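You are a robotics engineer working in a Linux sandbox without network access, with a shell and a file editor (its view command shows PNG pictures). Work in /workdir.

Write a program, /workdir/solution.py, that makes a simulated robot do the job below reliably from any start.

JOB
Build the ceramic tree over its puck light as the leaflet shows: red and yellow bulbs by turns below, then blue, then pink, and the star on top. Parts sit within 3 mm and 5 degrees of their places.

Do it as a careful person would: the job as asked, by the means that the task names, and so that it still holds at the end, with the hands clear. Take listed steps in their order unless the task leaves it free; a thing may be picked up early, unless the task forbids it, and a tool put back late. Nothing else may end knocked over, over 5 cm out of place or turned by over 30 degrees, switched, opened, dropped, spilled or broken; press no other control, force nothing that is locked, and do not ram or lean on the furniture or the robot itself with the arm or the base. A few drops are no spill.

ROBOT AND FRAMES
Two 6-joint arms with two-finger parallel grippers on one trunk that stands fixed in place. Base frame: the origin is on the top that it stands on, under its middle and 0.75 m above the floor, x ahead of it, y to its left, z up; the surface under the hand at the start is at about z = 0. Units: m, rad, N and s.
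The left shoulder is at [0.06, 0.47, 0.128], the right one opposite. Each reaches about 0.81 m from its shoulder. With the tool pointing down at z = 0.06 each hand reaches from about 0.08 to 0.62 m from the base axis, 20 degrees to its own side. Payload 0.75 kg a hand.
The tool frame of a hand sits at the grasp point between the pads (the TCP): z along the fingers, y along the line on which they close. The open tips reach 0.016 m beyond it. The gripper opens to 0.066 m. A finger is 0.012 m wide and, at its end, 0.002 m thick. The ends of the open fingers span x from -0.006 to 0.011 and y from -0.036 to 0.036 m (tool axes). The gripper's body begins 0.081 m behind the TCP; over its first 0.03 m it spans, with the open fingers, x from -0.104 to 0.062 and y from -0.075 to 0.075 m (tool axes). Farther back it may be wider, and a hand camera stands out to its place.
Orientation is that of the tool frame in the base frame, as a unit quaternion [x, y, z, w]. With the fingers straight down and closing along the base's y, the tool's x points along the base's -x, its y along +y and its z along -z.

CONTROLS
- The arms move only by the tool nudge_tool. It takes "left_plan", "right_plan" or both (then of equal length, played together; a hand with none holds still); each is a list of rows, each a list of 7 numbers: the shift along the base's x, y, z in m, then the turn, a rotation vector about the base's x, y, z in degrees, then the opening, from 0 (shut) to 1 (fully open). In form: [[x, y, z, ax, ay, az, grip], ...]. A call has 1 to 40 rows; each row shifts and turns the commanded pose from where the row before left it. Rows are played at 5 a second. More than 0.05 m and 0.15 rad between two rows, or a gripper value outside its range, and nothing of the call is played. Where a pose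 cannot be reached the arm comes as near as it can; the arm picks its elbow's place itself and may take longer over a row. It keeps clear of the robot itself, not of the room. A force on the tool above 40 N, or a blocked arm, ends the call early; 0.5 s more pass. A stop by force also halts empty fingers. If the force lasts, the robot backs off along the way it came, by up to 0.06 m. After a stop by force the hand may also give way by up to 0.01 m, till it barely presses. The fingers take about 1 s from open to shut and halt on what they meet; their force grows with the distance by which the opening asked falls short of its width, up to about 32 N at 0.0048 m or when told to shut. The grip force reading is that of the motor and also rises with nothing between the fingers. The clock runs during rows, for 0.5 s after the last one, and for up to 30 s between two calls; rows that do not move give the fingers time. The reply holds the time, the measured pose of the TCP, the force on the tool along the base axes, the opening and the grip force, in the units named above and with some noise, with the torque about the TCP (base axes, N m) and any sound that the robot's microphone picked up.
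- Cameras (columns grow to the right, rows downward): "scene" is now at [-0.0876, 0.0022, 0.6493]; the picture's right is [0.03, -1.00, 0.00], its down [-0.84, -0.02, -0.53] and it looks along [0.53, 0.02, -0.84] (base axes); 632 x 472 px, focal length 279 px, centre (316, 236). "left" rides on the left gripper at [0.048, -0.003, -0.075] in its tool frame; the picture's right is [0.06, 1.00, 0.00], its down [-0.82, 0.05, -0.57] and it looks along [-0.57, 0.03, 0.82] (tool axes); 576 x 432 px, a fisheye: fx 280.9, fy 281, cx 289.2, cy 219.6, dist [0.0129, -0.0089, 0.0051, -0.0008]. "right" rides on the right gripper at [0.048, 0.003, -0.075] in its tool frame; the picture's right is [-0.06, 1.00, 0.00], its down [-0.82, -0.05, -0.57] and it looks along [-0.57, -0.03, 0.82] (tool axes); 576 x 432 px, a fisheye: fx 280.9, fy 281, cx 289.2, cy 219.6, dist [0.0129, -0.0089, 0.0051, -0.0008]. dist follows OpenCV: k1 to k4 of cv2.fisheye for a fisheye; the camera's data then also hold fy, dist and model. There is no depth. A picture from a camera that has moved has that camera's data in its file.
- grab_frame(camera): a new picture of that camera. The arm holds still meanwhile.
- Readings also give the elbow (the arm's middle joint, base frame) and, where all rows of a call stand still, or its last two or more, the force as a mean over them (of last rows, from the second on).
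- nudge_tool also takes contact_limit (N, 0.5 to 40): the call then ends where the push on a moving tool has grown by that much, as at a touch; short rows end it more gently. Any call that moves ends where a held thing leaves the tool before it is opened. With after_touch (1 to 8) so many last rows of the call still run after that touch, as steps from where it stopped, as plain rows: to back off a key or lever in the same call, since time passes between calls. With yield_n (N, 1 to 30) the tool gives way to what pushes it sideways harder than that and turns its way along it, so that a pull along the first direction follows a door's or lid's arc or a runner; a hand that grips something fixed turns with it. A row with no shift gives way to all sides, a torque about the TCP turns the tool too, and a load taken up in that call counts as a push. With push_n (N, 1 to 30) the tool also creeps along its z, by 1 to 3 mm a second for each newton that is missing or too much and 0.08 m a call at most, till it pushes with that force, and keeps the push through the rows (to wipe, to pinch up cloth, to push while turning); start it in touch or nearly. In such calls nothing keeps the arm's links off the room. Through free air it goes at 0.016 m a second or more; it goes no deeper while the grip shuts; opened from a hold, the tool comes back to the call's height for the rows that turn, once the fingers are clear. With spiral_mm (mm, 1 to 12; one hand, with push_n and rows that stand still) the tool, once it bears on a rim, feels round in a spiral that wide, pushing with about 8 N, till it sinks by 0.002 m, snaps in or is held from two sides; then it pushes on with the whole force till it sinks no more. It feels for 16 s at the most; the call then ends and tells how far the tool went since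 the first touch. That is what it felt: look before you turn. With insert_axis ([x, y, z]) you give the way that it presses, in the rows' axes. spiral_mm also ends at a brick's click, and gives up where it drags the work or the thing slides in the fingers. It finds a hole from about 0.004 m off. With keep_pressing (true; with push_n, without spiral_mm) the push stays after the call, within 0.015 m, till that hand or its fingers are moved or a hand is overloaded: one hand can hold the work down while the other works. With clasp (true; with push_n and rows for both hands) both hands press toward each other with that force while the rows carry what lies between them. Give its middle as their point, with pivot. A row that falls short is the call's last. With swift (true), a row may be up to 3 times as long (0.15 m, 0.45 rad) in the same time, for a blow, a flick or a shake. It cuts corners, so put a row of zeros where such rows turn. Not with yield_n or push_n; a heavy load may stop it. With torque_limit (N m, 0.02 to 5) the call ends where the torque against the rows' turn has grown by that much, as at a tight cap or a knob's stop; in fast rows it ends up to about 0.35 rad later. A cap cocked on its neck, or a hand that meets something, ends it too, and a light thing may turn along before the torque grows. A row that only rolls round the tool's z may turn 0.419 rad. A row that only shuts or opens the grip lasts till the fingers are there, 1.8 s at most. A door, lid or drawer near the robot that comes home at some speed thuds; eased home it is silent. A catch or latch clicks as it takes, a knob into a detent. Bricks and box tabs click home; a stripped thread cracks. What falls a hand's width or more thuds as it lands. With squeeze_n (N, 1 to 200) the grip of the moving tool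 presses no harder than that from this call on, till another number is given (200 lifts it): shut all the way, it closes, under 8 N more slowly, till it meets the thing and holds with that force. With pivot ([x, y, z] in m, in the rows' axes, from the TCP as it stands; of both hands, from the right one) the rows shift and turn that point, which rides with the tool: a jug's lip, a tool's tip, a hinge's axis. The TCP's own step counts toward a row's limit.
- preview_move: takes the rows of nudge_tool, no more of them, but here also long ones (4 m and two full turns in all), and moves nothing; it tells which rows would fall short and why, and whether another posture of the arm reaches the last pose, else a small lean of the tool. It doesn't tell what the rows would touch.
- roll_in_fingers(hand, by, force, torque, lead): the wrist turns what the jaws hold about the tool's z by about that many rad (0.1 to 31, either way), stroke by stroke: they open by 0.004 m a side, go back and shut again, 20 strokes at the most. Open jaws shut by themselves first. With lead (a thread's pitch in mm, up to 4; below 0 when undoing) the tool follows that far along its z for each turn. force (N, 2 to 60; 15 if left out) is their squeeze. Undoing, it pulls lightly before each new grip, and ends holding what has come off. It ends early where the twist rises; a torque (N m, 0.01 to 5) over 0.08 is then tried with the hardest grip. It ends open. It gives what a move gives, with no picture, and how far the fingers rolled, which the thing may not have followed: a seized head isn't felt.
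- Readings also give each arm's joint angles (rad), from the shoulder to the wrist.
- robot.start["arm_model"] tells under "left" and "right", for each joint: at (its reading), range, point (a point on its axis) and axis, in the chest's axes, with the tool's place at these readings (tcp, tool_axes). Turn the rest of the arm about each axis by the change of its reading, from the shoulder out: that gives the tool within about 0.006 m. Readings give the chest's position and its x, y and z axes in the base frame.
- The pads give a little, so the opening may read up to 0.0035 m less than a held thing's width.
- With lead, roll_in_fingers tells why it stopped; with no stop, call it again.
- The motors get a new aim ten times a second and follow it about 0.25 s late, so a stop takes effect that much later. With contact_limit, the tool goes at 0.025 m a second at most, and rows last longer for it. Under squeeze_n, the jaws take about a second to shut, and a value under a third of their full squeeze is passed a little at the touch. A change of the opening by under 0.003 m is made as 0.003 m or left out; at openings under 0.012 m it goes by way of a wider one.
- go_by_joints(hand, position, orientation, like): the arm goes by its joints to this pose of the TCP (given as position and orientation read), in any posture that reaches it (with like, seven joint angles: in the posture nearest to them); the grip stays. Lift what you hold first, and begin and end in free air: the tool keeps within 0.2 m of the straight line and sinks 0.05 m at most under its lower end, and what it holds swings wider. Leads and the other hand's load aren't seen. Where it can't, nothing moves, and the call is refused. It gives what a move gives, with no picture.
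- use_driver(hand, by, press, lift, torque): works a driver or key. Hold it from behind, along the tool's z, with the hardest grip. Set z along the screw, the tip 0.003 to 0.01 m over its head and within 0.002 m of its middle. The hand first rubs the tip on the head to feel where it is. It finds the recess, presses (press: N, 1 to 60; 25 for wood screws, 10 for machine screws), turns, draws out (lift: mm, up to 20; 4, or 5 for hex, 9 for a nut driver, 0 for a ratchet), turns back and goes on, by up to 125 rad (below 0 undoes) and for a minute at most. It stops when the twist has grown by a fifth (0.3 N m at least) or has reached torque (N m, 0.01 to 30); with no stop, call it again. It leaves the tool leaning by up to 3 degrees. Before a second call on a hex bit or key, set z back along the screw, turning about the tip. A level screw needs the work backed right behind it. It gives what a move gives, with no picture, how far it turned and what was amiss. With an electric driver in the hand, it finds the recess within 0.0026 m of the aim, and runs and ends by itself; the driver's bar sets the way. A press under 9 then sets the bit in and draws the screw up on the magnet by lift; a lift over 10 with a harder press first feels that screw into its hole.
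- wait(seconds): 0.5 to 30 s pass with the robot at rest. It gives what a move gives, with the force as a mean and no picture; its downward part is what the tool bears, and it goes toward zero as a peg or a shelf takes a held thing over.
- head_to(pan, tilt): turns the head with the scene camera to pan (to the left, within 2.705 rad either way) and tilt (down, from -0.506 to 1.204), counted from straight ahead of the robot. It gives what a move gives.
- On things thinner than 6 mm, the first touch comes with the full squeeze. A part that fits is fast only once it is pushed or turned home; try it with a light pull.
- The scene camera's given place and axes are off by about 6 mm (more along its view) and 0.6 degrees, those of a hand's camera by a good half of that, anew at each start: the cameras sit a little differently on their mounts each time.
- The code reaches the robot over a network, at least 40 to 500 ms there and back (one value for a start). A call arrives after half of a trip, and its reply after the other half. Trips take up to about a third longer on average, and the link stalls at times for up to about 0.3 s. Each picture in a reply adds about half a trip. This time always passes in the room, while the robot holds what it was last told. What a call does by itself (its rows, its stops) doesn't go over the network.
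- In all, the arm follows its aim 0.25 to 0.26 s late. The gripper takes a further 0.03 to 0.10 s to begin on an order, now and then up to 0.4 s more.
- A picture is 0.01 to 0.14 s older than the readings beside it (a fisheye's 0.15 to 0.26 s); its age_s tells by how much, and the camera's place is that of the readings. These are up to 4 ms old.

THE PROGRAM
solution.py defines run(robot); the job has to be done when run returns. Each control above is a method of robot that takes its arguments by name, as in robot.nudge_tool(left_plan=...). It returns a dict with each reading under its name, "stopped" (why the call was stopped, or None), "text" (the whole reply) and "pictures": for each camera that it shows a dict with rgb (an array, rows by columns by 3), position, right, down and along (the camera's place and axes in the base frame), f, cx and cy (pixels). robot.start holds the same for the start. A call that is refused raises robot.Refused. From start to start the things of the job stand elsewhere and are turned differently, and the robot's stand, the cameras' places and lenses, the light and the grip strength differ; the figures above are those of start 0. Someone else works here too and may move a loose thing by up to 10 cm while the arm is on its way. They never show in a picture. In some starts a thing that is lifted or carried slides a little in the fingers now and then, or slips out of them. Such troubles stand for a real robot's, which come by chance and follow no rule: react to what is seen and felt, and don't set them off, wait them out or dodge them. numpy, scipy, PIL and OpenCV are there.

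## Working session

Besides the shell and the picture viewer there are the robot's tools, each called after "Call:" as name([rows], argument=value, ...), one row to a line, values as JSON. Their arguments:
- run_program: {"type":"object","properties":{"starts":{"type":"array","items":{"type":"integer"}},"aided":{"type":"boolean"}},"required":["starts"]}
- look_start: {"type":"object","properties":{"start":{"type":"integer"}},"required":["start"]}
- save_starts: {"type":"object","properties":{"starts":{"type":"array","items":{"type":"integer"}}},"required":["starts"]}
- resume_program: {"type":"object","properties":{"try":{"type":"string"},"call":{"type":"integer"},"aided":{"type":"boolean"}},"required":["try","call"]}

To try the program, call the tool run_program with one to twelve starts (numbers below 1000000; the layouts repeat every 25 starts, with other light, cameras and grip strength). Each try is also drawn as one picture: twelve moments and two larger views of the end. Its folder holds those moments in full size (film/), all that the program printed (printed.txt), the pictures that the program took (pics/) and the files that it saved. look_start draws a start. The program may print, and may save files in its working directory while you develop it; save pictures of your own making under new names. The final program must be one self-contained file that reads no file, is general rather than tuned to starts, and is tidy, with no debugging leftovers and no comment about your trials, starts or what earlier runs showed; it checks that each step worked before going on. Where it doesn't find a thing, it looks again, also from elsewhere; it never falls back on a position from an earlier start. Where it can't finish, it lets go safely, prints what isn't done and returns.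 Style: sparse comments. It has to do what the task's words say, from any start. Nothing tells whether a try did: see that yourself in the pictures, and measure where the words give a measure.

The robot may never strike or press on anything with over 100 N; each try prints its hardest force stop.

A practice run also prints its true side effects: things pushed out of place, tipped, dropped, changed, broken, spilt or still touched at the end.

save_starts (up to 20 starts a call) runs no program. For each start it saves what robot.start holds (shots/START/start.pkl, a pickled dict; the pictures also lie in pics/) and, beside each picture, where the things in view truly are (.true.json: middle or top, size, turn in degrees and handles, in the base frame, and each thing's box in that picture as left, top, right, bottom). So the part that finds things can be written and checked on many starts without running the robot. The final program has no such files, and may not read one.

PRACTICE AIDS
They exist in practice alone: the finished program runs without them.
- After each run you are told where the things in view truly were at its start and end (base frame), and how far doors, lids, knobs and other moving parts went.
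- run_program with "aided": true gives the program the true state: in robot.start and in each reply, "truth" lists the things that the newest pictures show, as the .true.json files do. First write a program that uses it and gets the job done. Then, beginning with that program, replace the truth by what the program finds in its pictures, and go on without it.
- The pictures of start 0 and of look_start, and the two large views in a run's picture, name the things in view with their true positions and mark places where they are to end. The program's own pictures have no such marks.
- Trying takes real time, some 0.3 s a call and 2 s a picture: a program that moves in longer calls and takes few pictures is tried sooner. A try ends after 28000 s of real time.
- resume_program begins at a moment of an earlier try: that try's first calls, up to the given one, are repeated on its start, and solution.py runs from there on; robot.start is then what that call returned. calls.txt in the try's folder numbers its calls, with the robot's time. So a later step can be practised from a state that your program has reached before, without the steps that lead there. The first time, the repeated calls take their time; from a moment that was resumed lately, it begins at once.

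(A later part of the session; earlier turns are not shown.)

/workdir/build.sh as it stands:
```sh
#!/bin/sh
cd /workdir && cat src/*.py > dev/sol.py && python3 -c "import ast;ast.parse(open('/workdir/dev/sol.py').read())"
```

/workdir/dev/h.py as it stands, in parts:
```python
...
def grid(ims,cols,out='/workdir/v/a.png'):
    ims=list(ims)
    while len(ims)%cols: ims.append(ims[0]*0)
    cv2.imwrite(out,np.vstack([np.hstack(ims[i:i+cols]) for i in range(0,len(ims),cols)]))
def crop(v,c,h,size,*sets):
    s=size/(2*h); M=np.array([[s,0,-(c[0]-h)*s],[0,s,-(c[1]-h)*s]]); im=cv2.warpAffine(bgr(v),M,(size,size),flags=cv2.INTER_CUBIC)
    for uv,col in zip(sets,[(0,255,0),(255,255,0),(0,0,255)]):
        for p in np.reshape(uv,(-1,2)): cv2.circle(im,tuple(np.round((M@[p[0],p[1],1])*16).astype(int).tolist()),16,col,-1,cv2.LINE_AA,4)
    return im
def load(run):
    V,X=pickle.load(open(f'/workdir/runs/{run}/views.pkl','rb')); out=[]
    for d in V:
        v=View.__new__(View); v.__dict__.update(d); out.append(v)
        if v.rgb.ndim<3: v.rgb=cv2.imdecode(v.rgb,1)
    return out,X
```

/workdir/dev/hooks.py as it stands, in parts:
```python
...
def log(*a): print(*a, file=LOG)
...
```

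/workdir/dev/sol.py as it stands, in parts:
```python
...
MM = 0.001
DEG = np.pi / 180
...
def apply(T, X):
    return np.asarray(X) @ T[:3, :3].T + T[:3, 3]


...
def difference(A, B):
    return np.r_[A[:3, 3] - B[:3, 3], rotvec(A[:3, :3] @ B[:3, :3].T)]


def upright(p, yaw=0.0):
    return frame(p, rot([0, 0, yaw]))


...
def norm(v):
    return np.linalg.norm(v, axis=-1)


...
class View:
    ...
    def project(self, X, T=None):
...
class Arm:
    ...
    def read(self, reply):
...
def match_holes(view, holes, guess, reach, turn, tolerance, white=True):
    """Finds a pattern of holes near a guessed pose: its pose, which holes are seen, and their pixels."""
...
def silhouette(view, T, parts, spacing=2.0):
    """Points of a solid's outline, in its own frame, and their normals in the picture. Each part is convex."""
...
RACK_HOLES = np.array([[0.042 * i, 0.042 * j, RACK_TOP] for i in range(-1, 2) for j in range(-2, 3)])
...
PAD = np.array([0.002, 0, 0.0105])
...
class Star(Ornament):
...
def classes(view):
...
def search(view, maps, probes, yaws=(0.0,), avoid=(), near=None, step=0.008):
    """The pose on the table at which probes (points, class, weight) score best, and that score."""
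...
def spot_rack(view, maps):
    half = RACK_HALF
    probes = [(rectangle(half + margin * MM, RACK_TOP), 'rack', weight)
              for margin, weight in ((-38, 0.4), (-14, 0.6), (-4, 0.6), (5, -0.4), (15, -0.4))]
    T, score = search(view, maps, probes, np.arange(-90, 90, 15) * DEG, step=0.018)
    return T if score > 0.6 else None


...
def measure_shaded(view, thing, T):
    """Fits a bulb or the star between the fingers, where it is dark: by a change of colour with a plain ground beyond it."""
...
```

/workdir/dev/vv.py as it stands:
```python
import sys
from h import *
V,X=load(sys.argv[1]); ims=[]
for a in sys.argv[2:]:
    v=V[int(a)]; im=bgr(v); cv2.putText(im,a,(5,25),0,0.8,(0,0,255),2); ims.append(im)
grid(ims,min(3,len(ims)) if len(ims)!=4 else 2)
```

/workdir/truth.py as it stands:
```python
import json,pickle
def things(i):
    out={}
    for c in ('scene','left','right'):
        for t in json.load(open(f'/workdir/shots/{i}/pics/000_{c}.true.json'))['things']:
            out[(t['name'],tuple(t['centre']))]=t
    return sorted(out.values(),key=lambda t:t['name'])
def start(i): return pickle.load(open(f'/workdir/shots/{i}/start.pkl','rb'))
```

View /workdir/runs/016_start4/film.png

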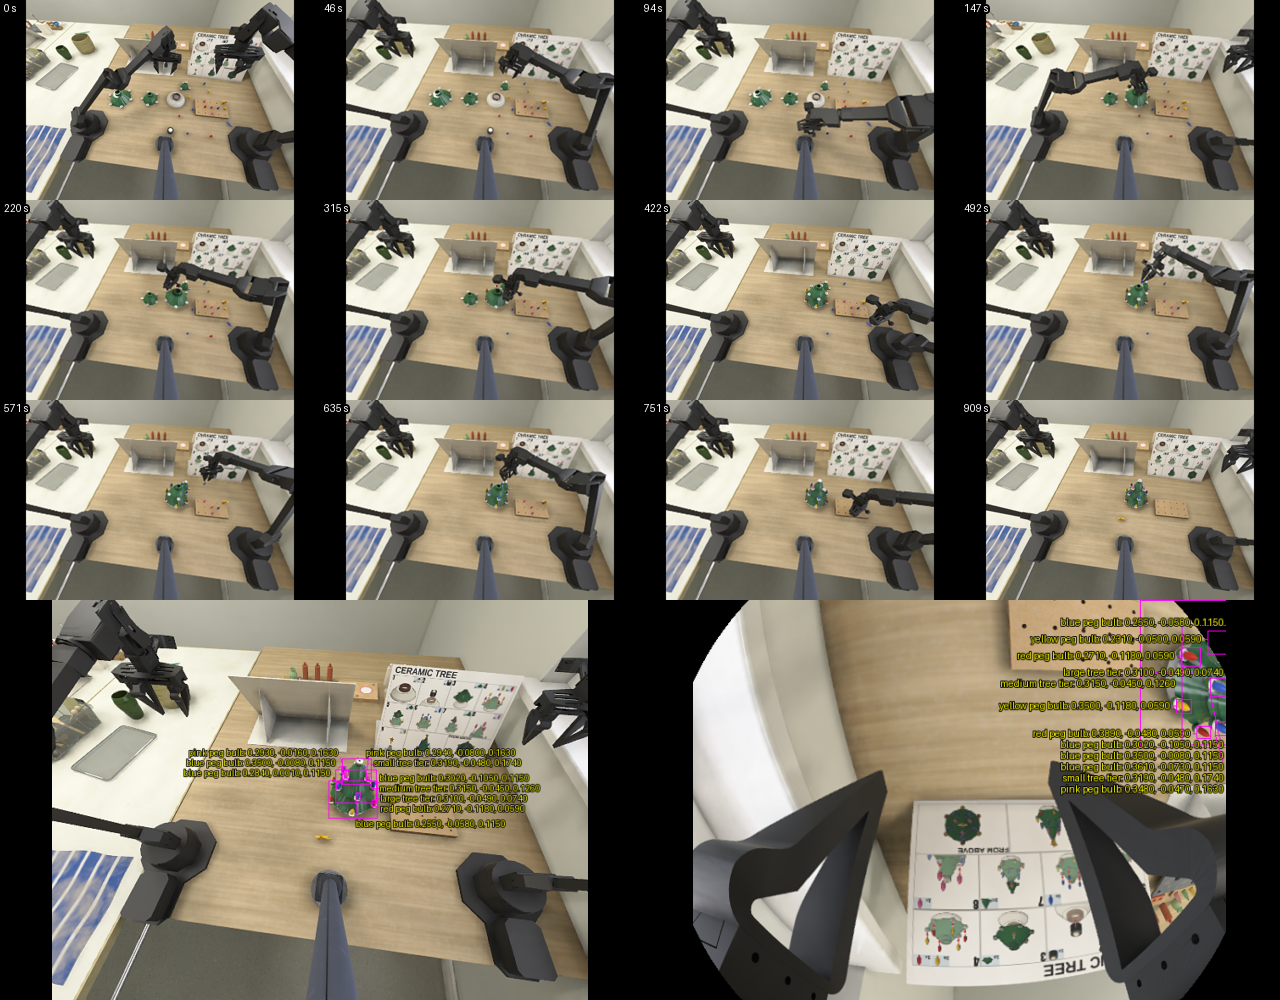

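```bash
cd /workdir/dev; python3 vv.py 016_start4 99 100 101 104 105 114; for s in 21 22 7; do L=../runs/016_start$s/log.txt; echo == $s; grep -n -B9 -A1 "TROUBLE" $L | head -42| cut -c1-190; done
```

```text
== 21
105- view 28 look_at/inspect right 116.3
106-  sight ('yellow bulb', False, array([ 316.7, -360.8,    0. ,    0. ,    0. ,    0. ]), 'moved', array([0., 0., 0., 0., 0., 0.]))
107-STEP clear_site [] 116.3
108-  plan ('blue bulb', np.float64(4.31), 'right', 90)
109-  plan ('blue bulb', np.float64(4.31), 'right', 90)
110-   move travel r [ 262.1 -146.7   70. ] err [-1.1  0.5  0.5 -0.1  0.1  0. ] w 52.1 F [0.8 0.  0.7] 120.0  
111- view 29 approach/pick right 120.0
112-   fit blue bulb 0.58 [-1.5 -5.2 -1.1 -0.  -0.  -0.2]
113-  sight ('blue bulb', np.False_, array([ 261.9, -165.5,   23.6,  -70.9,   68.2,   70.9]), 'moved', array([0., 0., 0., 0., 0., 0.]))
114:TROUBLE the blue bulb is not where it was
115-   move recover r [ 262.1 -147.3  101.8] err [ 0.1 -0.5 -3.3 -0.2  0.1 -0.2] w 52.1 F [-1.3 -0.9 -0.5] 122.1  
--
117-   move travel r [ 268.3 -134.9  107.2] err [ 1.  -0.6 -1.4 -0.1  0.1  0. ] w 65.9 F [-0.2 -0.7 -0.5] 124.8  
118- view 30 look_at/inspect right 124.8
119-  sight ('blue bulb', True, array([ 264.2, -171.6,   23.6,  -70.8,   68.3,   70.8]), 'moved', array([ 2.3, -6.1,  0. , -0. , -0. , -0.2]))
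120-  plan ('blue bulb', np.float64(4.2), 'right', 90)
121-  plan ('blue bulb', np.float64(4.2), 'right', 90)
122-   move travel r [ 264.6 -153.2   69.8] err [-0.9  0.1  0.3 -0.   0.   0.2] w 52.1 F [0.3 0.3 0.2] 128.2  
123- view 31 approach/pick right 128.2
124-   fit blue bulb 0.59 [-3.2  0.6 -2.5 -0.   0.   0. ]
125-  sight ('blue bulb', np.False_, array([ 264.2, -171.6,   23.6,  -70.8,   68.3,   70.8]), 'moved', array([0., 0., 0., 0., 0., 0.]))
126:TROUBLE the blue bulb is not where it was
127-   move recover r [ 265.2 -153.   103.6] err [ 0.6  0.2 -1.2 -0.  -0.1 -0.1] w 52.1 F [ 1.6  1.  -1.3] 130.3  
--
129-   move travel r [ 270.1 -140.3  108.7] err [ 0.2  0.2  0.1 -0.   0.2 -0. ] w 65.9 F [-1.6 -2.1 -1.1] 132.9  
130- view 32 look_at/inspect right 132.9
131-  sight ('blue bulb', True, array([ 264.5, -171.5,   23.6,  -71.2,   68.1,   71.2]), 'moved', array([ 0.3,  0.1,  0. ,  0. , -0. ,  0.5]))
132-  plan ('blue bulb', np.float64(4.2), 'right', 90)
133-  plan ('blue bulb', np.float64(4.2), 'right', 90)
134-   move travel r [ 265.6 -153.2   69. ] err [-0.1  0.  -0.5  0.  -0.  -0.2] w 52.1 F [ 0.1  0.  -0.7] 136.3  
135- view 33 approach/pick right 136.3
136-   fit blue bulb 0.6 [-3.3  0.5 -2.4 -0.   0.  -0.3]
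137-  sight ('blue bulb', np.False_, array([ 264.5, -171.5,   23.6,  -71.2,   68.1,   71.2]), 'moved', array([0., 0., 0., 0., 0., 0.]))
138:TROUBLE the blue bulb is not where it was
139-   move recover r [ 265.5 -153.9  103.8] err [-0.1 -0.8 -0.2  0.1 -0.1 -0.1] w 52.1 F [ 1.1  1.6 -0.5] 138.4  
--
142- view 34 look_at/inspect right 141.1
143-  sight ('blue bulb', True, array([ 264.4, -171.6,   23.6,  -71.2,   68.1,   71.2]), 'moved', array([-0.1, -0. , -0. , -0. ,  0. , -0. ]))
144-  plan ('blue bulb', np.float64(4.2), 'right', 90)
145-  plan ('blue bulb', np.float64(4.2), 'right', 90)
146-   move travel r [ 265.8 -153.6   69.5] err [ 0.2 -0.4 -0.  -0.   0.1  0.1] w 52.1 F [ 0.2 -0.4  0.5] 144.4  
147- view 35 approach/pick right 144.4
== 22
539-  plan ('blue bulb', inf, None, None)
540-  plan ('blue bulb', inf, None, None)
541-  plan ('blue bulb', np.float64(0.11), 'right', 0)
542-  plan ('blue bulb', inf, None, None)
543-  plan ('blue bulb', np.float64(0.11), 'right', 0)
544-   move travel r [ 446.8 -309.    65.7] err [ 1.3 -1.1  0.2 -0.1 -0.1 -0.3] w 28.6 F [0.9 0.1 0.2] 605.5  
545- view 77 approach/pick right 605.5
546-   fit blue bulb 0.59 [ 0.3  0.6 -0.3  0.   0.   0. ]
547-  sight ('blue bulb', np.False_, array([ 443.5, -308.6,   -0. ,    0. ,    0. ,    0. ]), 'moved', array([0., 0., 0., 0., 0., 0.]))
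548:TROUBLE the blue bulb is not where it was
549-   move recover r [ 446.9 -309.3  100.2] err [ 0.2 -0.3 -0.6 -0.  -0.1 -0.1] w 28.6 F [-0.8 -1.1 -0.9] 607.4  
--
577-   move let_go r [255.7 -61.6 128.9] err [0. 0. 0. 0. 0. 0.] w 23.7 F [-0.5 -0.9 -0.1] 639.8  
578-   move let_go r [256.5 -61.4 164.3] err [ 0.8  0.2  0.4 -0.  -0.  -0. ] w 23.7 F [ 0.3  0.9 -0.1] 642.0  
579- view 81 install/fit_ornament right 642.0
580-   fit blue bulb 0.65 [ 0.6 -1.5  0.   0.   0.   0. ]
581-  seated ('blue bulb', 1, True)
582-STEP fit_bulb ['medium tier'] 642.0
583-  plan ('blue bulb', inf, None, None)
584-  plan ('blue bulb', inf, None, None)
585-  plan ('blue bulb', inf, None, None)
586:TROUBLE no grasp of the blue bulb lets it be put in place
587-STEP fit_bulb ['medium tier'] 642.0
588-  plan ('blue bulb', inf, None, None)
589-  plan ('blue bulb', inf, None, None)
590-  plan ('blue bulb', inf, None, None)
591:TROUBLE no grasp of the blue bulb lets it be put in place
592-STEP fit_bulb ['medium tier'] 642.0
593-  plan ('blue bulb', inf, None, None)
594-  plan ('blue bulb', inf, None, None)
595-  plan ('blue bulb', inf, None, None)
596:TROUBLE no grasp of the blue bulb lets it be put in place
597-STEP fit_bulb ['medium tier'] 642.0
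598-  plan ('blue bulb', inf, None, None)
599-  plan ('blue bulb', inf, None, None)
600-  plan ('blue bulb', inf, None, None)
601:TROUBLE no grasp of the blue bulb lets it be put in place
602-STEP fit_bulb ['medium tier'] 642.0
603-  plan ('blue bulb', inf, None, None)
604-  plan ('blue bulb', inf, None, None)
605-  plan ('blue bulb', inf, None, None)
606:TROUBLE no grasp of the blue bulb lets it be put in place
== 7
75- view 17 look_at/inspect right 76.5
76-  sight ('red bulb', True, array([ 93.4, -97.6,   0. ,   0. ,   0. ,   0. ]), 'moved', array([3.1, 0.5, 0. , 0. , 0. , 0. ]))
77-STEP clear_site [] 76.5
78-  plan ('yellow bulb', np.float64(2.25), 'right', 70)
79-  plan ('yellow bulb', np.float64(2.25), 'right', 70)
80-   move travel r [ 340.5 -174.9   54.3] err [ 0.8 -0.4  0.4 -0.   0.1 -0. ] w 27.9 F [-1.  -1.2  0.2] 82.0  
81- view 18 approach/pick right 82.0
82-   fit yellow bulb 0.0 [ 4.4  5.9 -5.9  0.   0.   0. ]
83-  sight ('yellow bulb', False, array([ 318. , -174.1,    6.1,    0.8,   90. ,   -0.8]), 'moved', array([0., 0., 0., 0., 0., 0.]))
84:TROUBLE the yellow bulb is not where it was
85-   move recover r [ 340.6 -174.6   86.5] err [ 0.2  0.3 -2.8 -0.3  0.1 -0. ] w 27.9 F [-0.2  0.8 -0.4] 84.0  
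```

View /workdir/v/a.png

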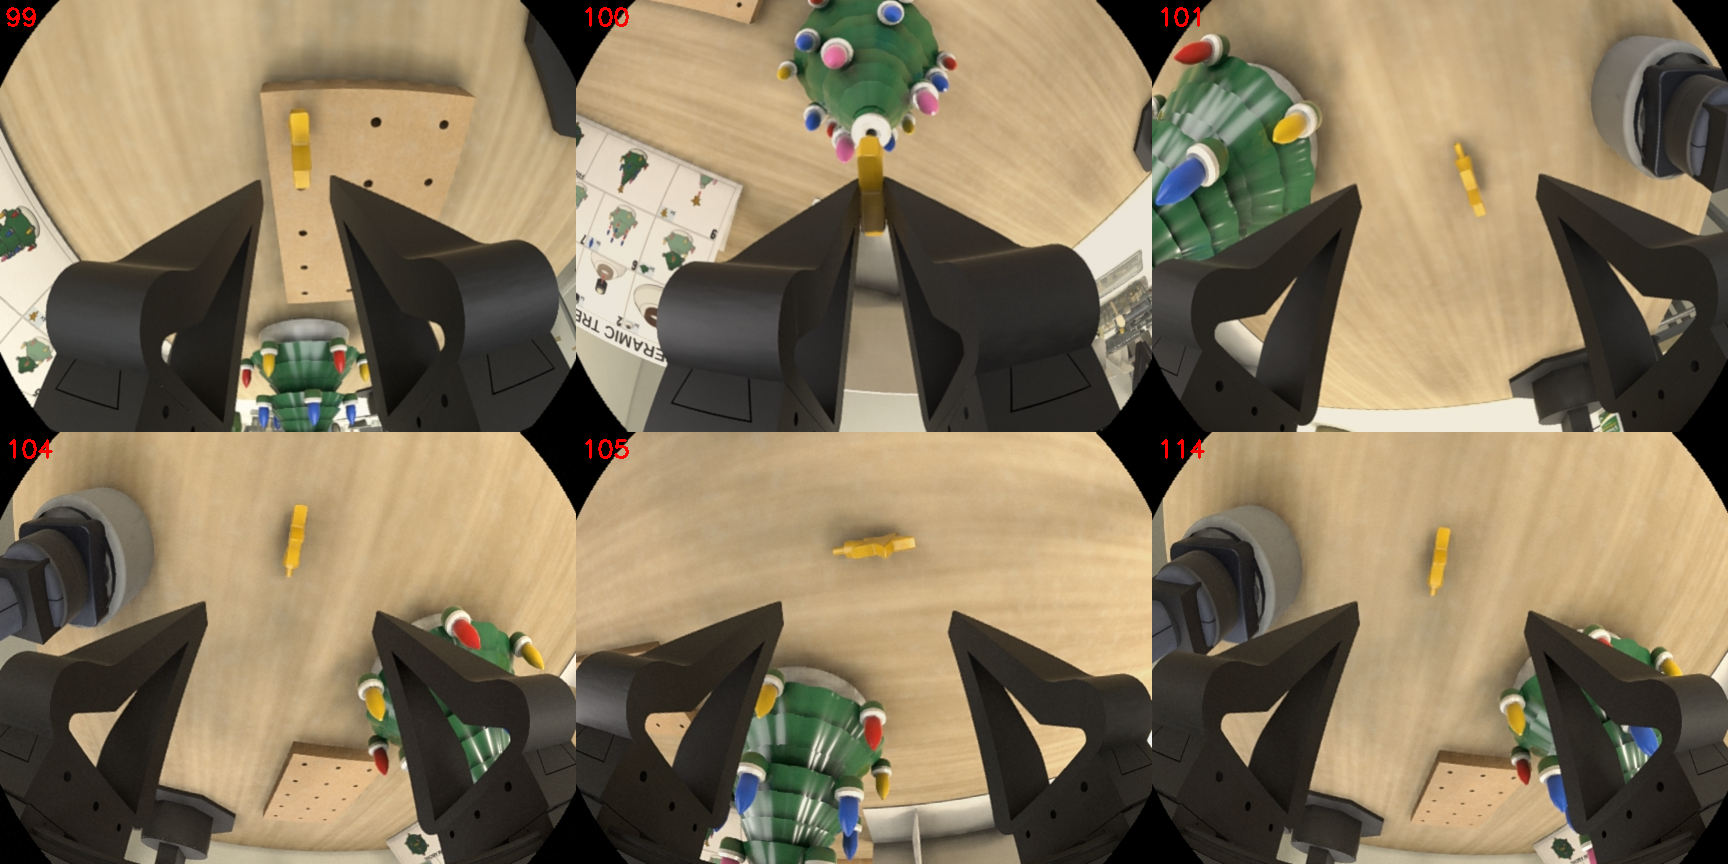

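```bash
cd /workdir; python3 - <<'EOF'
import re,glob,numpy as np
for f in sorted(glob.glob('/workdir/runs/01[26]_start*/log.txt')):
    L=open(f).read().split('\n'); name=''; out=[]
    for i,l in enumerate(L):
        m=re.search(r"plan \('([a-z ]+)'",l)
        if m: name=m.group(1)
        if 'measure_held' in l:
            c=np.array(re.findall(r"array\(\[([^\]]+)",l)[1].replace(',',' ').split(),float)
            if np.abs(c[:3]).max()>1.5 or np.abs(c[3:]).max()>3 or 'False' in l or name=='star': out.append('%s#%s %s %s'%(name,L[i-1].split()[1],'FAIL' if 'False' in l else '',c.tolist()))
    print(f.split('/')[3]); print('\n'.join('   '+o for o in out))
EOF
cd dev; cat > t31.py <<'EOF'
from h import *
ims=[]
for run in ('016_start4','016_start2','016_start19','016_start7','012_start0','012_start1'):
    V,X=load(run)
    v=[v for v in V if v.thing=='star' and v.tag.startswith('lower')][0]
    s=Star('star'); T=v.tool@v.held; U=measure_shaded(v,s,T)
    c=v.project(apply(v.tool,PAD))
    ims.append(crop(v,c,70,420,v.project(apply(T,silhouette(v,T,s.parts,4)[0])),v.project(apply(U,silhouette(v,U,s.parts,4)[0]))))
grid(ims,3)
EOF
python3 t31.py
```

```text
012_start0
   red bulb#38  [-5.1, -0.0, 0.4, 0.1, -9.3, 0.0]
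   red bulb#39  [3.5, -0.1, 0.6, -0.0, 7.0, 0.0]
   yellow bulb#42  [1.7, -0.0, 0.3, 0.3, 2.1, -0.0]
   blue bulb#59  [-4.9, -0.1, 0.3, 0.0, -9.5, -0.0]
   small tier#78 FAIL [0.0, 0.0, 0.0, 0.0, 0.0, 0.0]
   star#95  [-0.7, -0.2, 0.3, -0.2, -0.9, 0.3]
012_start1
   red bulb#32  [-3.0, 0.0, 0.5, 0.0, -5.5, 0.0]
   yellow bulb#37  [1.2, 0.0, -0.9, 0.1, 3.4, -0.0]
   star#94  [-0.2, 0.2, -0.4, -0.5, -0.0, 0.2]
012_start2
   red bulb#38  [-3.5, 0.0, 0.2, 0.0, -6.2, 0.0]
012_start4

016_start19
   blue bulb#70  [-0.4, -0.0, -2.0, 0.0, -2.6, 0.0]
   star#106  [-0.5, -0.0, -0.6, 0.0, -0.4, -0.0]
016_start2
   pink bulb#92  [1.2, -0.0, -2.0, -0.0, 0.1, -0.0]
   pink bulb#98  [1.8, -0.0, -0.7, -0.0, 2.9, 0.0]
   star#103  [-0.1, 0.0, -0.9, -0.0, -0.5, -0.0]
016_start21

016_start22

016_start4
   blue bulb#64  [2.9, -0.0, -1.6, -0.0, -1.0, 0.0]
   star#100  [-2.3, -0.0, 6.4, 0.0, -8.6, -0.0]
016_start7
   yellow bulb#36  [0.1, 0.0, -2.3, 0.0, -2.3, -0.0]
   star#107  [0.1, 0.0, -0.5, -0.0, 0.2, -0.0]
```

View /workdir/v/a.png

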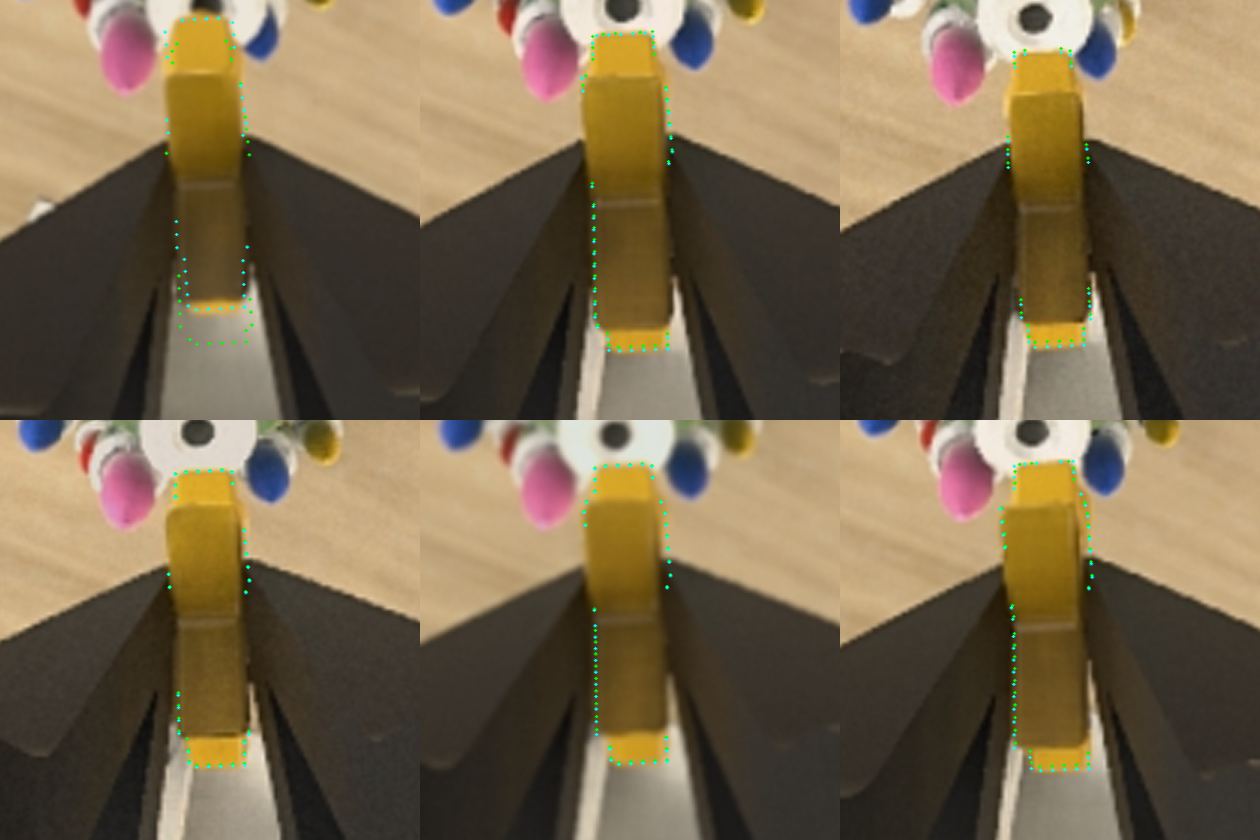

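```bash
cd /workdir; L=runs/016_start2/log.txt; grep -n -B12 -A14 "TROUBLE" $L | cut -c1-200; L=runs/016_start7/log.txt; grep -n -B34 -A6 "REDO" $L | tail -42 | cut -c1-200; cd dev; python3 vv.py 016_start21 28 29 30; cp ../v/a.png ../v/b.png;  python3 vv.py 016_start7 13 18 19; python3 -c "
import cv2,numpy as np
cv2.imwrite('/workdir/v/a.png',np.vstack([cv2.imread('/workdir/v/b.png'),cv2.imread('/workdir/v/a.png')]))"
```

```text
358-STEP fit_tier ['medium tier'] 399.4
359-   move travel r [ 340.7 -451.8  299.9] err [ 0.7 -0.5 -0.1 -0.2  0.1  0.1] w 65.8 F [-0.4 -0.6 -1.1] 403.8  
360-   move travel l [429.7 127.  144.1] err [-1.4  1.9  0.5  0.2 -0.1  0.3] w 65.7 F [-3.8  4.2 -1.9] 407.4  
361- view 51 look_at/inspect left 407.4
362-  note_holes ('medium tier', True, array([417.6, 122.9,  -0.2,  -0. ,   0. ,  19.5]), array([ 1. , -0.1,  0.1, -1.8, -1.4, -2.3]))
363-  sight ('medium tier', True, array([417.6, 122.9,  -0.2,  -0. ,   0. ,  19.5]), 'moved', array([ -4.7, -10.4,  -0.2,  -0. ,   0. ,  19.5]))
364-  plan ('medium tier', np.float64(1.05), 'left', 20)
365-   move travel l [418.7 123.6 102.5] err [ 2.4 -0.5 -2.9  0.2  0.1 -0. ] w 46.8 F [ 1.6 -2.2  0. ] 409.9  
366- view 52 approach/pick left 409.9
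367-  note_holes ('medium tier', False, array([417.6, 122.9,  -0.2,  -0. ,   0. ,  19.5]), array([ 1. , -0.1,  0.1, -1.8, -1.4, -2.3]))
368-  note_holes ('medium tier', False, array([417.6, 122.9,  -0.2,  -0. ,   0. ,  19.5]), array([ 1. , -0.1,  0.1, -1.8, -1.4, -2.3]))
369-  sight ('medium tier', False, array([417.6, 122.9,  -0.2,  -0. ,   0. ,  19.5]), 'moved', array([0., 0., 0., 0., 0., 0.]))
370:TROUBLE the medium tier is not where it was
371-STEP fit_tier ['medium tier'] 403.8
372-   move travel l [426.4 115.  145.7] err [ 0.1  0.4  2.4 -0.1 -0.3  0.2] w 65.8 F [-0.7  0.2  1.2] 412.1  
373- view 53 look_at/inspect left 412.1
374-  note_holes ('medium tier', False, array([417.6, 122.9,  -0.2,  -0. ,   0. ,  19.5]), array([ 1. , -0.1,  0.1, -1.8, -1.4, -2.3]))
375-  sight ('medium tier', False, array([417.6, 122.9,  -0.2,  -0. ,   0. ,  19.5]), 'moved', array([0., 0., 0., 0., 0., 0.]))
376-   move travel l [429.7 127.6 139.5] err [ 1.3 -0.5 -3.8  0.5  0.3 -0.2] w 65.8 F [ 1.3 -1.8  0.3] 415.8  
377- view 54 look_at/inspect left 415.8
378-  note_holes ('medium tier', False, array([417.6, 122.9,  -0.2,  -0. ,   0. ,  19.5]), array([ 1. , -0.1,  0.1, -1.8, -1.4, -2.3]))
379-  sight ('medium tier', False, array([417.6, 122.9,  -0.2,  -0. ,   0. ,  19.5]), 'moved', array([0., 0., 0., 0., 0., 0.]))
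380-   move travel l [420.3 129.4 143.7] err [-0.3 -0.2 -0.1  0.1 -0.   0.1] w 65.8 F [ 0.  -0.9  0.2] 421.4  
381- view 55 look_at/inspect left 421.4
382-  note_holes ('medium tier', False, array([417.6, 122.9,  -0.2,  -0. ,   0. ,  19.5]), array([ 1. , -0.1,  0.1, -1.8, -1.4, -2.3]))
383-  sight ('medium tier', False, array([417.6, 122.9,  -0.2,  -0. ,   0. ,  19.5]), 'moved', array([0., 0., 0., 0., 0., 0.]))
384-   move travel l [339.  450.8 302. ] err [-1.  -0.3  1.9 -0.  -0.3 -0.1] w 65.8 F [-0.6 -0.2 -1.6] 426.3  
--
386- view 56 look_at/inspect left 431.0
387-  note_holes ('medium tier', True, array([453.8,  55.9,  -0.3,  -0. ,   0.1,  21.3]), array([ 1. , -0.2,  0.2, -1.8, -1.5, -2.3]))
388-  sight ('medium tier', True, array([453.8,  55.9,  -0.3,  -0. ,   0.1,  21.3]), 'moved', array([-10.2,  -3.1,  -0.3,  -0. ,   0.1,  21.3]))
389-  plan ('medium tier', np.float64(1.06), 'left', 20)
390-   move travel l [454.1  56.8  99. ] err [ 1.6 -0.1 -6.3  0.5  0.4 -0. ] w 46.5 F [ 4.  -3.6  0.2] 433.2  
391- view 57 approach/pick left 433.2
392-  note_holes ('medium tier', True, array([453.8,  55.7,  -0.1,  -0. ,   0.1,  21.3]), array([ 1. , -0.2,  0.2, -1.8, -1.5, -2.3]))
393-  sight ('medium tier', True, array([453.8,  55.7,  -0.1,  -0. ,   0.1,  21.3]), 'moved', array([ 0.1, -0.2,  0.2,  0. ,  0. , -0.1]))
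394-   move pick l [452.6  56.   78.2] err [ 0.1 -0.8  3.7 -0.2 -0.2 -0.1] w 46.5 F [-0.1  1.3 -1.3] 436.1  
395-   move settle l [452.2  57.2  71.9] err [-0.4  0.4  1.4 -0.3 -0.2  0.1] w 46.5 F [ 0.   0.  -0.2] 437.5  
396-   move pick l [452.   57.2  71.9] err [0. 0. 0. 0. 0. 0.] w 30.9 F [-1.9  2.  -0.2] 439.0  
397-   move pick l [454.1  54.4  87.2] err [ 1.6 -2.4  4.7 -0.5 -0.2  0. ] w 15.1 F [ 1.5 -2.1  0.3] 440.7  stopped in row 4 (left hand): the held thing left the tool; the commanded pose is now the me
398:TROUBLE the left arm was stopped: stopped in row 4 (left hand): the held thing left the tool; the commanded pose is now the measured one
399-   move recover l [454.1  54.3  87.3] err [0. 0. 0. 0. 0. 0.] w 0.1 F [-0.8  0.5 -1. ] 441.6  
400-   move recover l [454.1  54.3  87.4] err [0. 0. 0. 0. 0. 0.] w 16.1 F [-1.8  0.7 -0.5] 442.8  
401-   move recover l [456.   52.7 133.7] err [ 1.9 -1.6 11.2 -1.  -1.1 -0.1] w 16.1 F [ 0.5 -0.7 -0.4] 444.8  
402-STEP fit_tier ['medium tier'] 403.8
403-   move travel l [452.6  56.  160.3] err [ 1.6 -1.7 16.3 -1.3 -1.1  0.1] w 66.0 F [-4.1  4.3 -1.8] 446.5  
404- view 58 look_at/inspect left 446.5
405-  note_holes ('medium tier', True, array([456.2,  52.6,  -0. ,  -0. ,   0. ,  23.7]), array([ 1. , -0.2,  0.2, -1.8, -1.5, -2.3]))
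406-  sight ('medium tier', True, array([456.2,  52.6,  -0. ,  -0. ,   0. ,  23.7]), 'moved', array([ 0.1,  0.2, -0. , -0. ,  0. ,  2.4]))
407-  plan ('medium tier', np.float64(1.07), 'left', 20)
408-   move travel l [455.6  52.8 104.8] err [ 0.8 -0.8 -0.7 -0.1 -0.2  0.1] w 46.5 F [ 1.3 -1.8  0.5] 448.7  
409- view 59 approach/pick left 448.7
410-  note_holes ('medium tier', True, array([456. ,  52.6,  -0. ,  -0. ,   0. ,  23.6]), array([ 1. , -0.1,  0.2, -1.8, -1.4, -2.4]))
411-  sight ('medium tier', True, array([456. ,  52.6,  -0. ,  -0. ,   0. ,  23.6]), 'moved', array([-0.2, -0. ,  0. , -0. ,  0. , -0.1]))
412-   move settle l [453.8  53.6  97. ] err [-0.8 -0.1  0.5 -0.2 -0.  -0.2] w 46.5 F [0.  0.7 1.3] 451.1  
--
639-   move pick r [449.4 -74.2  74. ] err [-0.9  0.6 -0.6  0.1  0.1  0.1] w 36.1 F [-1.9 -2.5 -0.8] 620.0  
640-   move settle r [449.1 -74.9  70.3] err [-1.3 -0.1 -0.3 -0.   0.2  0. ] w 36.1 F [-4.5 -4.  -1.3] 621.2  
641-   move settle r [451.5 -74.4  73.8] err [ 1.2  0.4  3.2  0.1 -0.4  0. ] w 36.1 F [-1.8 -2.  -0.3] 622.5  
642-   move settle r [450.4 -74.6  70. ] err [ 0.1  0.1 -0.6  0.  -0.   0. ] w 36.1 F [-2.6 -2.4 -1.1] 623.7  
643-   move pick r [450.5 -74.7  70.1] err [0. 0. 0. 0. 0. 0.] w 18.1 F [-2.  -1.6  0.3] 624.7  
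644-   move pick r [450.6 -74.8  80.5] err [ 0.2 -0.  -2.1 -0.2  0.   0. ] w 18.1 F [ 0.7  0.3 -2.7] 626.1  
645-   move pick r [450.8 -75.  104.9] err [ 0.4 -0.2 -0.7 -0.3  0.   0. ] w 18.1 F [-2.5 -2.5 -1.9] 627.7  
646- view 81 install/fit_tier right 627.7
647-  measure_held (True, 'grip point', array([ 2.3,  0. , 10. ]), 'change', array([ 0.6,  0. ,  0. , -0. ,  0.4,  0.1]))
648-   move travel r [312.  -49.2 248.3] err [-0.3 -1.1  2.4  0.3 -0.3 -0.1] w 18.1 F [-2.3 -4.3 -3.1] 633.0  
649- view 82 lower/install right 633.0
650-  measure_held (True, 'grip point', array([ 2.2,  0. , 10. ]), 'change', array([-0.1,  0. , -0. , -0. , -0.1,  0.1]))
651-   move lower r [313.2 -47.1 230.5] err [ 0.8  1.  -2.5 -0.2 -0.   0.2] w 18.1 F [ 0.4 -0.9 -2.4] 635.0  
652-   move settle r [312.5 -48.3 230.4] err [ 0.2 -0.2 -0.6 -0.1 -0.1 -0.1] w 18.1 F [-1.3 -1.7 -2.3] 636.2  
653-   move sink r [312.4 -48.3 210.2] err [ 0.  -0.1 -0.8 -0.1 -0.1 -0.2] w 17.7 F [ 0.   1.  -2.4] 638.6  
654-  SINK small tier True [ 0.  -0.1 -0.8 -0.1 -0.1 -0.2]
655-   move let_go r [312.3 -48.3 210.3] err [-0.1 -0.1  0.1 -0.   0.   0. ] w 17.7 F [1.4 2.9 0.7] 639.6  
656-   move let_go r [312.5 -48.6 210.2] err [0. 0. 0. 0. 0. 0.] w 29.6 F [1.8 3.  1.3] 640.8  
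657-   move let_go r [312.2 -49.2 245.3] err [-0.3 -0.6  0.1 -0.  -0.  -0.1] w 29.6 F [1.3 2.3 1.5] 643.1  
658- view 83 install/fit_tier right 643.1
659-  note_holes ('small tier', True, array([312.2, -49.7, 139.5,  -0.2,  -0.2, 112.4]), array([-0.4,  0.1, -0.2,  0.8,  0.3, -2.6]))
660-  sight ('small tier', True, array([312.2, -49.7, 139.5,  -0.2,  -0.2, 112.4]), 'moved', array([ 1. ,  0.3, -1.5,  0.1, -0.2, -6.7]))
661-   move travel r [309.4 -52.8 271.5] err [ 0.   1.5 -1.1 -0.1 -0.  -0.2] w 65.7 F [1.6 1.5 0.1] 644.7  
662- view 84 look_at/fit_tier right 644.7
663-  note_holes ('small tier', True, array([311.9, -49.5, 139.7,  -0. ,  -0.3, 112.6]), array([-0.4,  0.1, -0.2,  0.8,  0.3, -2.7]))
664-  sight ('small tier', True, array([311.9, -49.5, 139.7,  -0. ,  -0.3, 112.6]), 'moved', array([-0.3,  0.2,  0.2,  0.1,  0.1,  0.1]))
665-   move travel r [314.2 -54.8 276.6] err [-1.  -1.   3.7  0.2 -0.   0. ] w 65.7 F [-2.5 -3.7 -1.7] 647.9  
666- view 85 look_at/fit_tier right 647.9
667-  note_holes ('small tier', True, array([311.8, -49.5, 140.2,   0.1,  -0.4, 112.5]), array([-0.4,  0.1, -0.2,  0.8,  0.3, -2.7]))
668-  sight ('small tier', True, array([311.8, -49.5, 140.2,   0.1,  -0.4, 112.5]), 'moved', array([-0.1, -0. ,  0.5,  0.2,  0.1, -0.1]))
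669-   move travel r [306.9 -47.5 271.1] err [ 0.4  1.2 -2.3 -0.1  0.3  0.4] w 65.7 F [2.2 2.7 1.4] 653.1  
670- view 86 look_at/fit_tier right 653.1
671-  note_holes ('small tier', True, array([311.7, -49.7, 140. ,  -0. ,  -0.2, 112.5]), array([-0.4,  0.1, -0.2,  0.8,  0.3, -2.6]))
672-  sight ('small tier', True, array([311.7, -49.7, 140. ,  -0. ,  -0.2, 112.5]), 'moved', array([-0.1, -0.2, -0.2, -0.2, -0. ,  0. ]))
673:REDO
674-STEP fit_tier ['small tier'] 653.1
675-   move travel r [308.7 -54.4 275.5] err [ 0.   0.2  0.5  0.2 -0.2  0. ] w 65.7 F [1.9 3.9 1.8] 656.3  
676- view 87 look_at/inspect right 656.3
677-  note_holes ('small tier', True, array([311.7, -49.7, 140. ,  -0.1,  -0.2, 112.5]), array([-0.4,  0.1, -0.2,  0.8,  0.3, -2.6]))
678-  sight ('small tier', True, array([311.7, -49.7, 140. ,  -0.1,  -0.2, 112.5]), 'moved', array([-0.,  0., -0., -0., -0.,  0.]))
679-  plan ('small tier', np.float64(0.32), 'right', 0)
```

View /workdir/v/a.png

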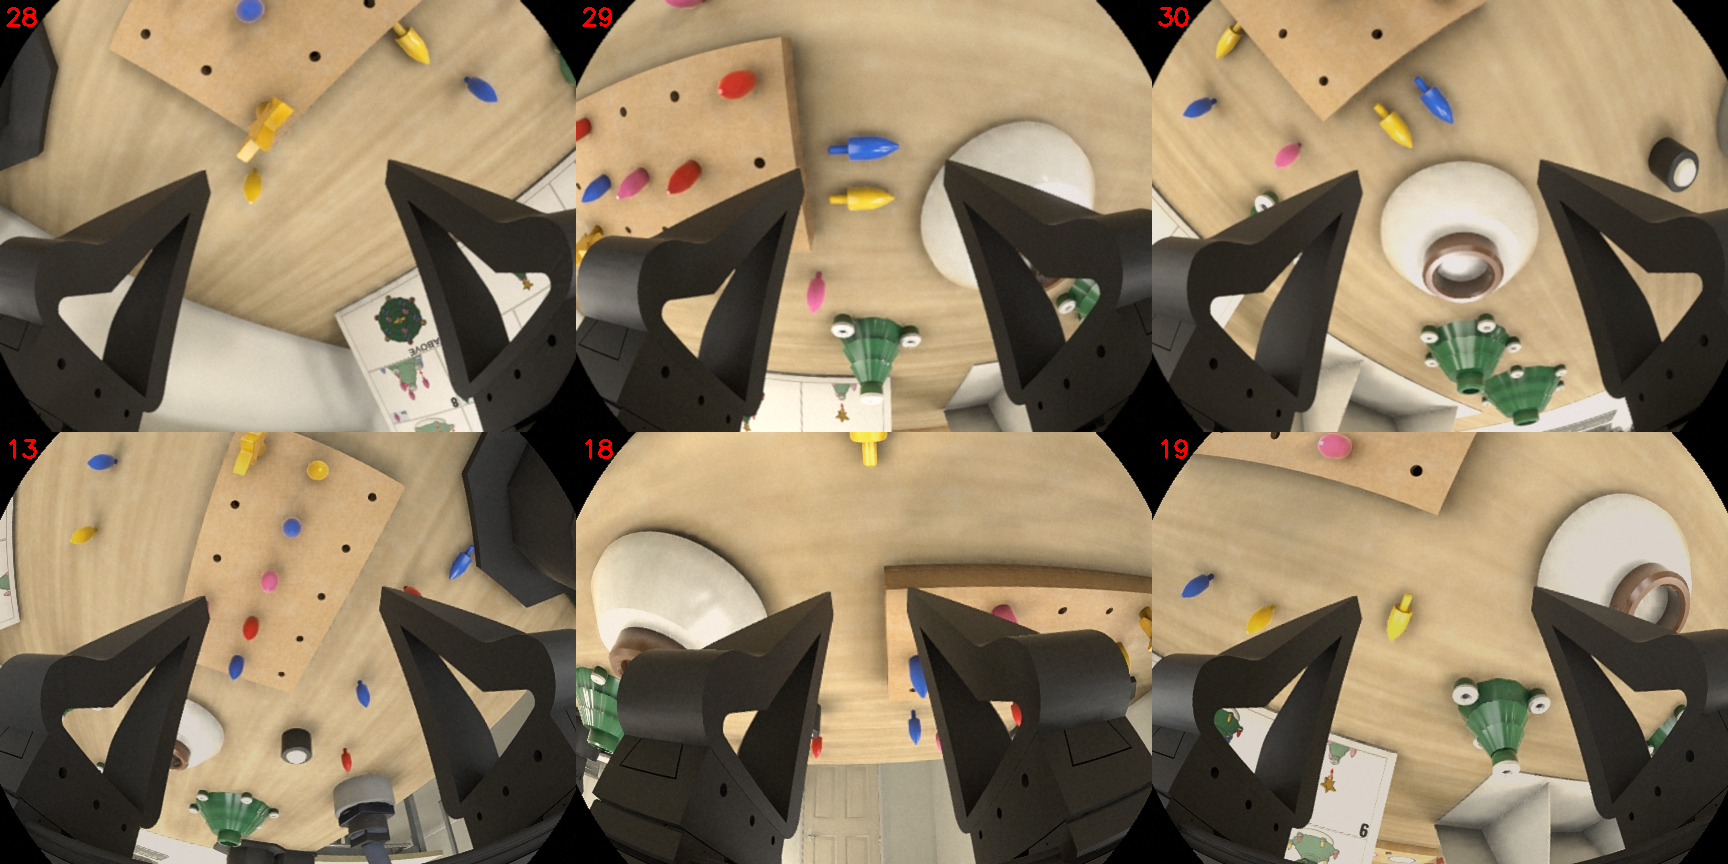

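```bash
cd /workdir; cat dev/exp5.py; cat runs/015_start22/printed.txt | cut -c1-200 | head -60; grep "note_holes" runs/016_start22/log.txt | tail -1; grep -c preview runs/016_start22/calls.txt; grep -h "note_holes" runs/016_start{2,4,7,19,21}/log.txt | grep rack | cut -c1-200
```

```text
def run(robot):
    job = Job(robot); arm = job.right
    def prev(poses):
        A = arm.chain.pose(arm.aim); rows = []
        for U in poses:
            d = difference(U, A); A = U
            rows.append([*d[:3].tolist(), *np.degrees(d[3:]).tolist(), 0.4])
        return robot.preview_move(right_plan=rows)['text']
    import re
    S = arm.chain.shoulder * [1, 1, 0]
    for az, w in ((55, 0.066), (55, 0.028), (20, 0.028)):
        az = np.array(az * DEG)
        arm.move(tool_pose(S + 0.28 * heading(az) + 0.2 * UP, az), opening=w, rest=5)
        for z in (0.017, 0.03, 0.04, 0.05, 0.07):
            o = []
            for turn, pitch in ((0, 0), (0, -10), (0, -15), (0, -20), (0, -28), (0, -35), (10, -20), (20, -20), (90, 0)):
                rs = np.arange(0.14, 0.10, -0.0011) + 0.045 * (turn == 90)
                m = re.search(r'\(row (\d+)', prev([tool_pose(S + r * heading(az) + z * UP, az + turn * DEG, pitch * DEG) for r in rs]))
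                o.append(round(1000 * rs[int(m.group(1)) - 1 if m else -1]))
            print(np.degrees(az).round(), w, z, o)
    print(prev([tool_pose(S + r * heading(az) + 0.03 * UP, az, 0) for r in (0.2, 0.09, 0.2, 0.15, 0.135, 0.11, 0.135)]))
55.0 0.066 0.017 [137, 128, 122, 120, 119, 118, 114, 119, 172]
55.0 0.066 0.03 [136, 125, 122, 124, 124, 125, 117, 121, 171]
55.0 0.066 0.04 [128, 122, 124, 126, 127, 128, 119, 124, 169]
55.0 0.066 0.05 [127, 122, 124, 126, 127, 128, 119, 124, 165]
55.0 0.066 0.07 [122, 122, 125, 126, 127, 128, 119, 124, 155]
55.0 0.028 0.017 [140, 131, 127, 124, 122, 121, 120, 122, 153]
55.0 0.028 0.03 [139, 129, 125, 126, 126, 127, 122, 125, 152]
55.0 0.028 0.04 [132, 126, 126, 128, 129, 130, 125, 127, 150]
55.0 0.028 0.05 [130, 125, 127, 128, 129, 130, 125, 127, 145]
55.0 0.028 0.07 [126, 125, 127, 128, 129, 130, 125, 127, 145]
20.0 0.028 0.017 [140, 132, 128, 124, 124, 122, 128, 133, 153]
20.0 0.028 0.03 [140, 130, 126, 126, 127, 128, 129, 132, 152]
20.0 0.028 0.04 [132, 126, 127, 128, 130, 131, 131, 133, 150]
20.0 0.028 0.05 [130, 126, 127, 128, 130, 131, 131, 133, 147]
20.0 0.028 0.07 [127, 126, 127, 128, 130, 131, 131, 133, 145]
right hand would fall short: row 2, 3, 5, 6, 7 (row 2: the arm would meet the robot's body; short by 0.054 m and 0.0 rad; no clear posture reaches the last pose from here; it does with the tool turned
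  note_holes ('medium tier', True, array([308.4, -49.6,  91.2,  -0. ,  -0.1, 119.3]), array([ 1.9,  0.3, -0. , -3.5, -1.2, -2.9]))
1599
  note_holes ('rack', True, array([ 264. , -285.6,   -0.1,    0. ,    0. ,    0.2]), array([-0.4, -0.3,  0.4,  1. , -0.1,  2.6]))
  note_holes ('rack', True, array([ 264. , -285.5,   -0.1,    0. ,    0. ,    0.2]), array([-0.4, -0.3,  0.3,  1. , -0.1,  2.6]))
  note_holes ('rack', True, array([ 264. , -285.5,   -0.1,    0. ,    0. ,    0.3]), array([-0.4, -0.3,  0.3,  1. , -0.1,  2.5]))
  note_holes ('rack', True, array([ 262.6, -286.4,   -0. ,   -0. ,    0. ,    1.3]), array([ 1.6,  0.3, -0.5, -3.1,  0.9,  2.4]))
  note_holes ('rack', True, array([ 262.6, -285.8,    0. ,   -0.1,   -0. ,    1.3]), array([ 1.6,  0.3, -0.6, -3. ,  0.9,  2.2]))
  note_holes ('rack', True, array([ 262.5, -285.8,   -0. ,   -0.1,   -0.1,    1.1]), array([ 1.6,  0.3, -0.6, -3. ,  0.9,  2.4]))
  note_holes ('rack', True, array([ 265.2, -285.5,   -0. ,   -0. ,   -0. ,   -0.4]), array([-0.3,  0. , -0.2,  0.7,  0.3, -2.1]))
  note_holes ('rack', True, array([ 265.3, -285.3,    0. ,   -0.1,   -0. ,   -0.1]), array([-0.3,  0. , -0.1,  0.7,  0.3, -2.5]))
  note_holes ('rack', True, array([ 264.9, -285.1,   -0. ,   -0.1,   -0. ,    0. ]), array([-0.3, -0. , -0.1,  0.7,  0.3, -2.7]))
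  note_holes ('rack', True, array([ 267. , -285.1,    0. ,   -0. ,    0. ,    0.7]), array([-0.1,  0. , -0.1,  1. , -0.7,  1.2]))
  note_holes ('rack', True, array([ 267.1, -284.7,    0. ,   -0.1,   -0. ,    0.7]), array([-0.2,  0. , -0.1,  1. , -0.7,  1.1]))
  note_holes ('rack', True, array([ 267.2, -284.5,   -0.1,   -0.1,    0. ,    0.7]), array([-0.2,  0. , -0.1,  1. , -0.8,  1.1]))
  note_holes ('rack', False, array([ 260.9, -266.6,    0. ,    0. ,    0. ,   -4.5]), array([ 0.5,  0.3, -0.3, -2.2,  0.5,  1.2]))
  note_holes ('rack', False, array([ 260.9, -266.6,    0. ,    0. ,    0. ,   -4.5]), array([ 0.5,  0.3, -0.3, -2.2,  0.5,  1.2]))
  note_holes ('rack', False, array([ 260.9, -266.6,    0. ,    0. ,    0. ,   -4.5]), array([ 0.5,  0.3, -0.3, -2.2,  0.5,  1.2]))
  note_holes ('rack', True, array([ 265.6, -245.7,   -0.4,   -0.1,    0. ,   -0.1]), array([ 0.4,  0.3, -0.2, -2.1,  0.4,  1.3]))
  note_holes ('rack', True, array([ 265.9, -245.7,   -0.1,   -0.1,    0. ,   -0.1]), array([ 0.4,  0.3, -0.3, -2.1,  0.4,  1.3]))
  note_holes ('rack', True, array([ 265.8, -245.8,   -0.1,   -0.1,    0. ,   -0.1]), array([ 0.4,  0.3, -0.3, -2.2,  0.4,  1.3]))
```

```bash
cd /workdir; ./build.sh; cd dev; cat > t32.py <<'EOF'
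from h import *
import glob
for run in sorted(glob.glob('../runs/01[0126]_start*')):
    run=run.split('/')[-1]
    try: V,X=load(run)
    except Exception: continue
    R=[t for t in X.get('things',[]) if t[0]=='rack']
    vs=[v for v in V if 'survey_rack' in v.tag][:3]
    if not R or not vs: continue
    R=R[0][3].copy()
    if run=='016_start21': R[1,3]-=0.042
    out=[]
    for v in vs:
        t=time.time(); T=spot_rack(v,classes(v)); dt=time.time()-t
        e=None if T is None else np.round(difference(T,R)[[0,1,5]]*[1000,1000,57.3]).astype(int).tolist()
        bad=0
        for dx,dy in ((21,0),(-21,0),(0,21),(0,-21),(0,35),(0,-35),(35,0),(-35,0)):
            U,w,uv=match_holes(v,RACK_HOLES,R@upright((dx*MM,dy*MM,0),0.05),0.05,15*DEG,0.006,False)
            bad+=norm(difference(U,R)[:2])>0.01
        out.append((e,len(w),int(bad)))
    print(run,out,round(dt,1))
EOF
python3 t32.py
```

```text
012_start0 [(None, 5, 2), (None, 4, 1), (None, 6, 0)] 0.4
012_start1 [(None, 2, 3), (None, 4, 1), (None, 4, 0)] 0.4
012_start2 [(None, 6, 0), (None, 6, 1), ([3, -5, 5], 7, 0)] 0.4
012_start4 [([-2, -12, -1], 6, 2), ([-7, -7, 16], 7, 0), ([-3, -34, -2], 8, 0)] 0.4
016_start19 [([-2, -14, 1], 5, 2), (None, 5, 0), (None, 6, 0)] 0.4
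016_start2 [(None, 7, 0), (None, 6, 1), ([-2, -7, 0], 7, 0)] 0.4
016_start21 [([4, -8, 9], 8, 0), (None, 8, 0), (None, 8, 0)] 0.4
016_start22 [(None, 7, 2), (None, 7, 0), ([-3, -38, -7], 8, 0)] 0.4
016_start4 [([10, -30, 7], 6, 2), (None, 7, 0), ([1, -3, 2], 8, 0)] 0.4
016_start7 [(None, 7, 2), (None, 7, 0), ([5, -1, -3], 8, 0)] 0.4
```

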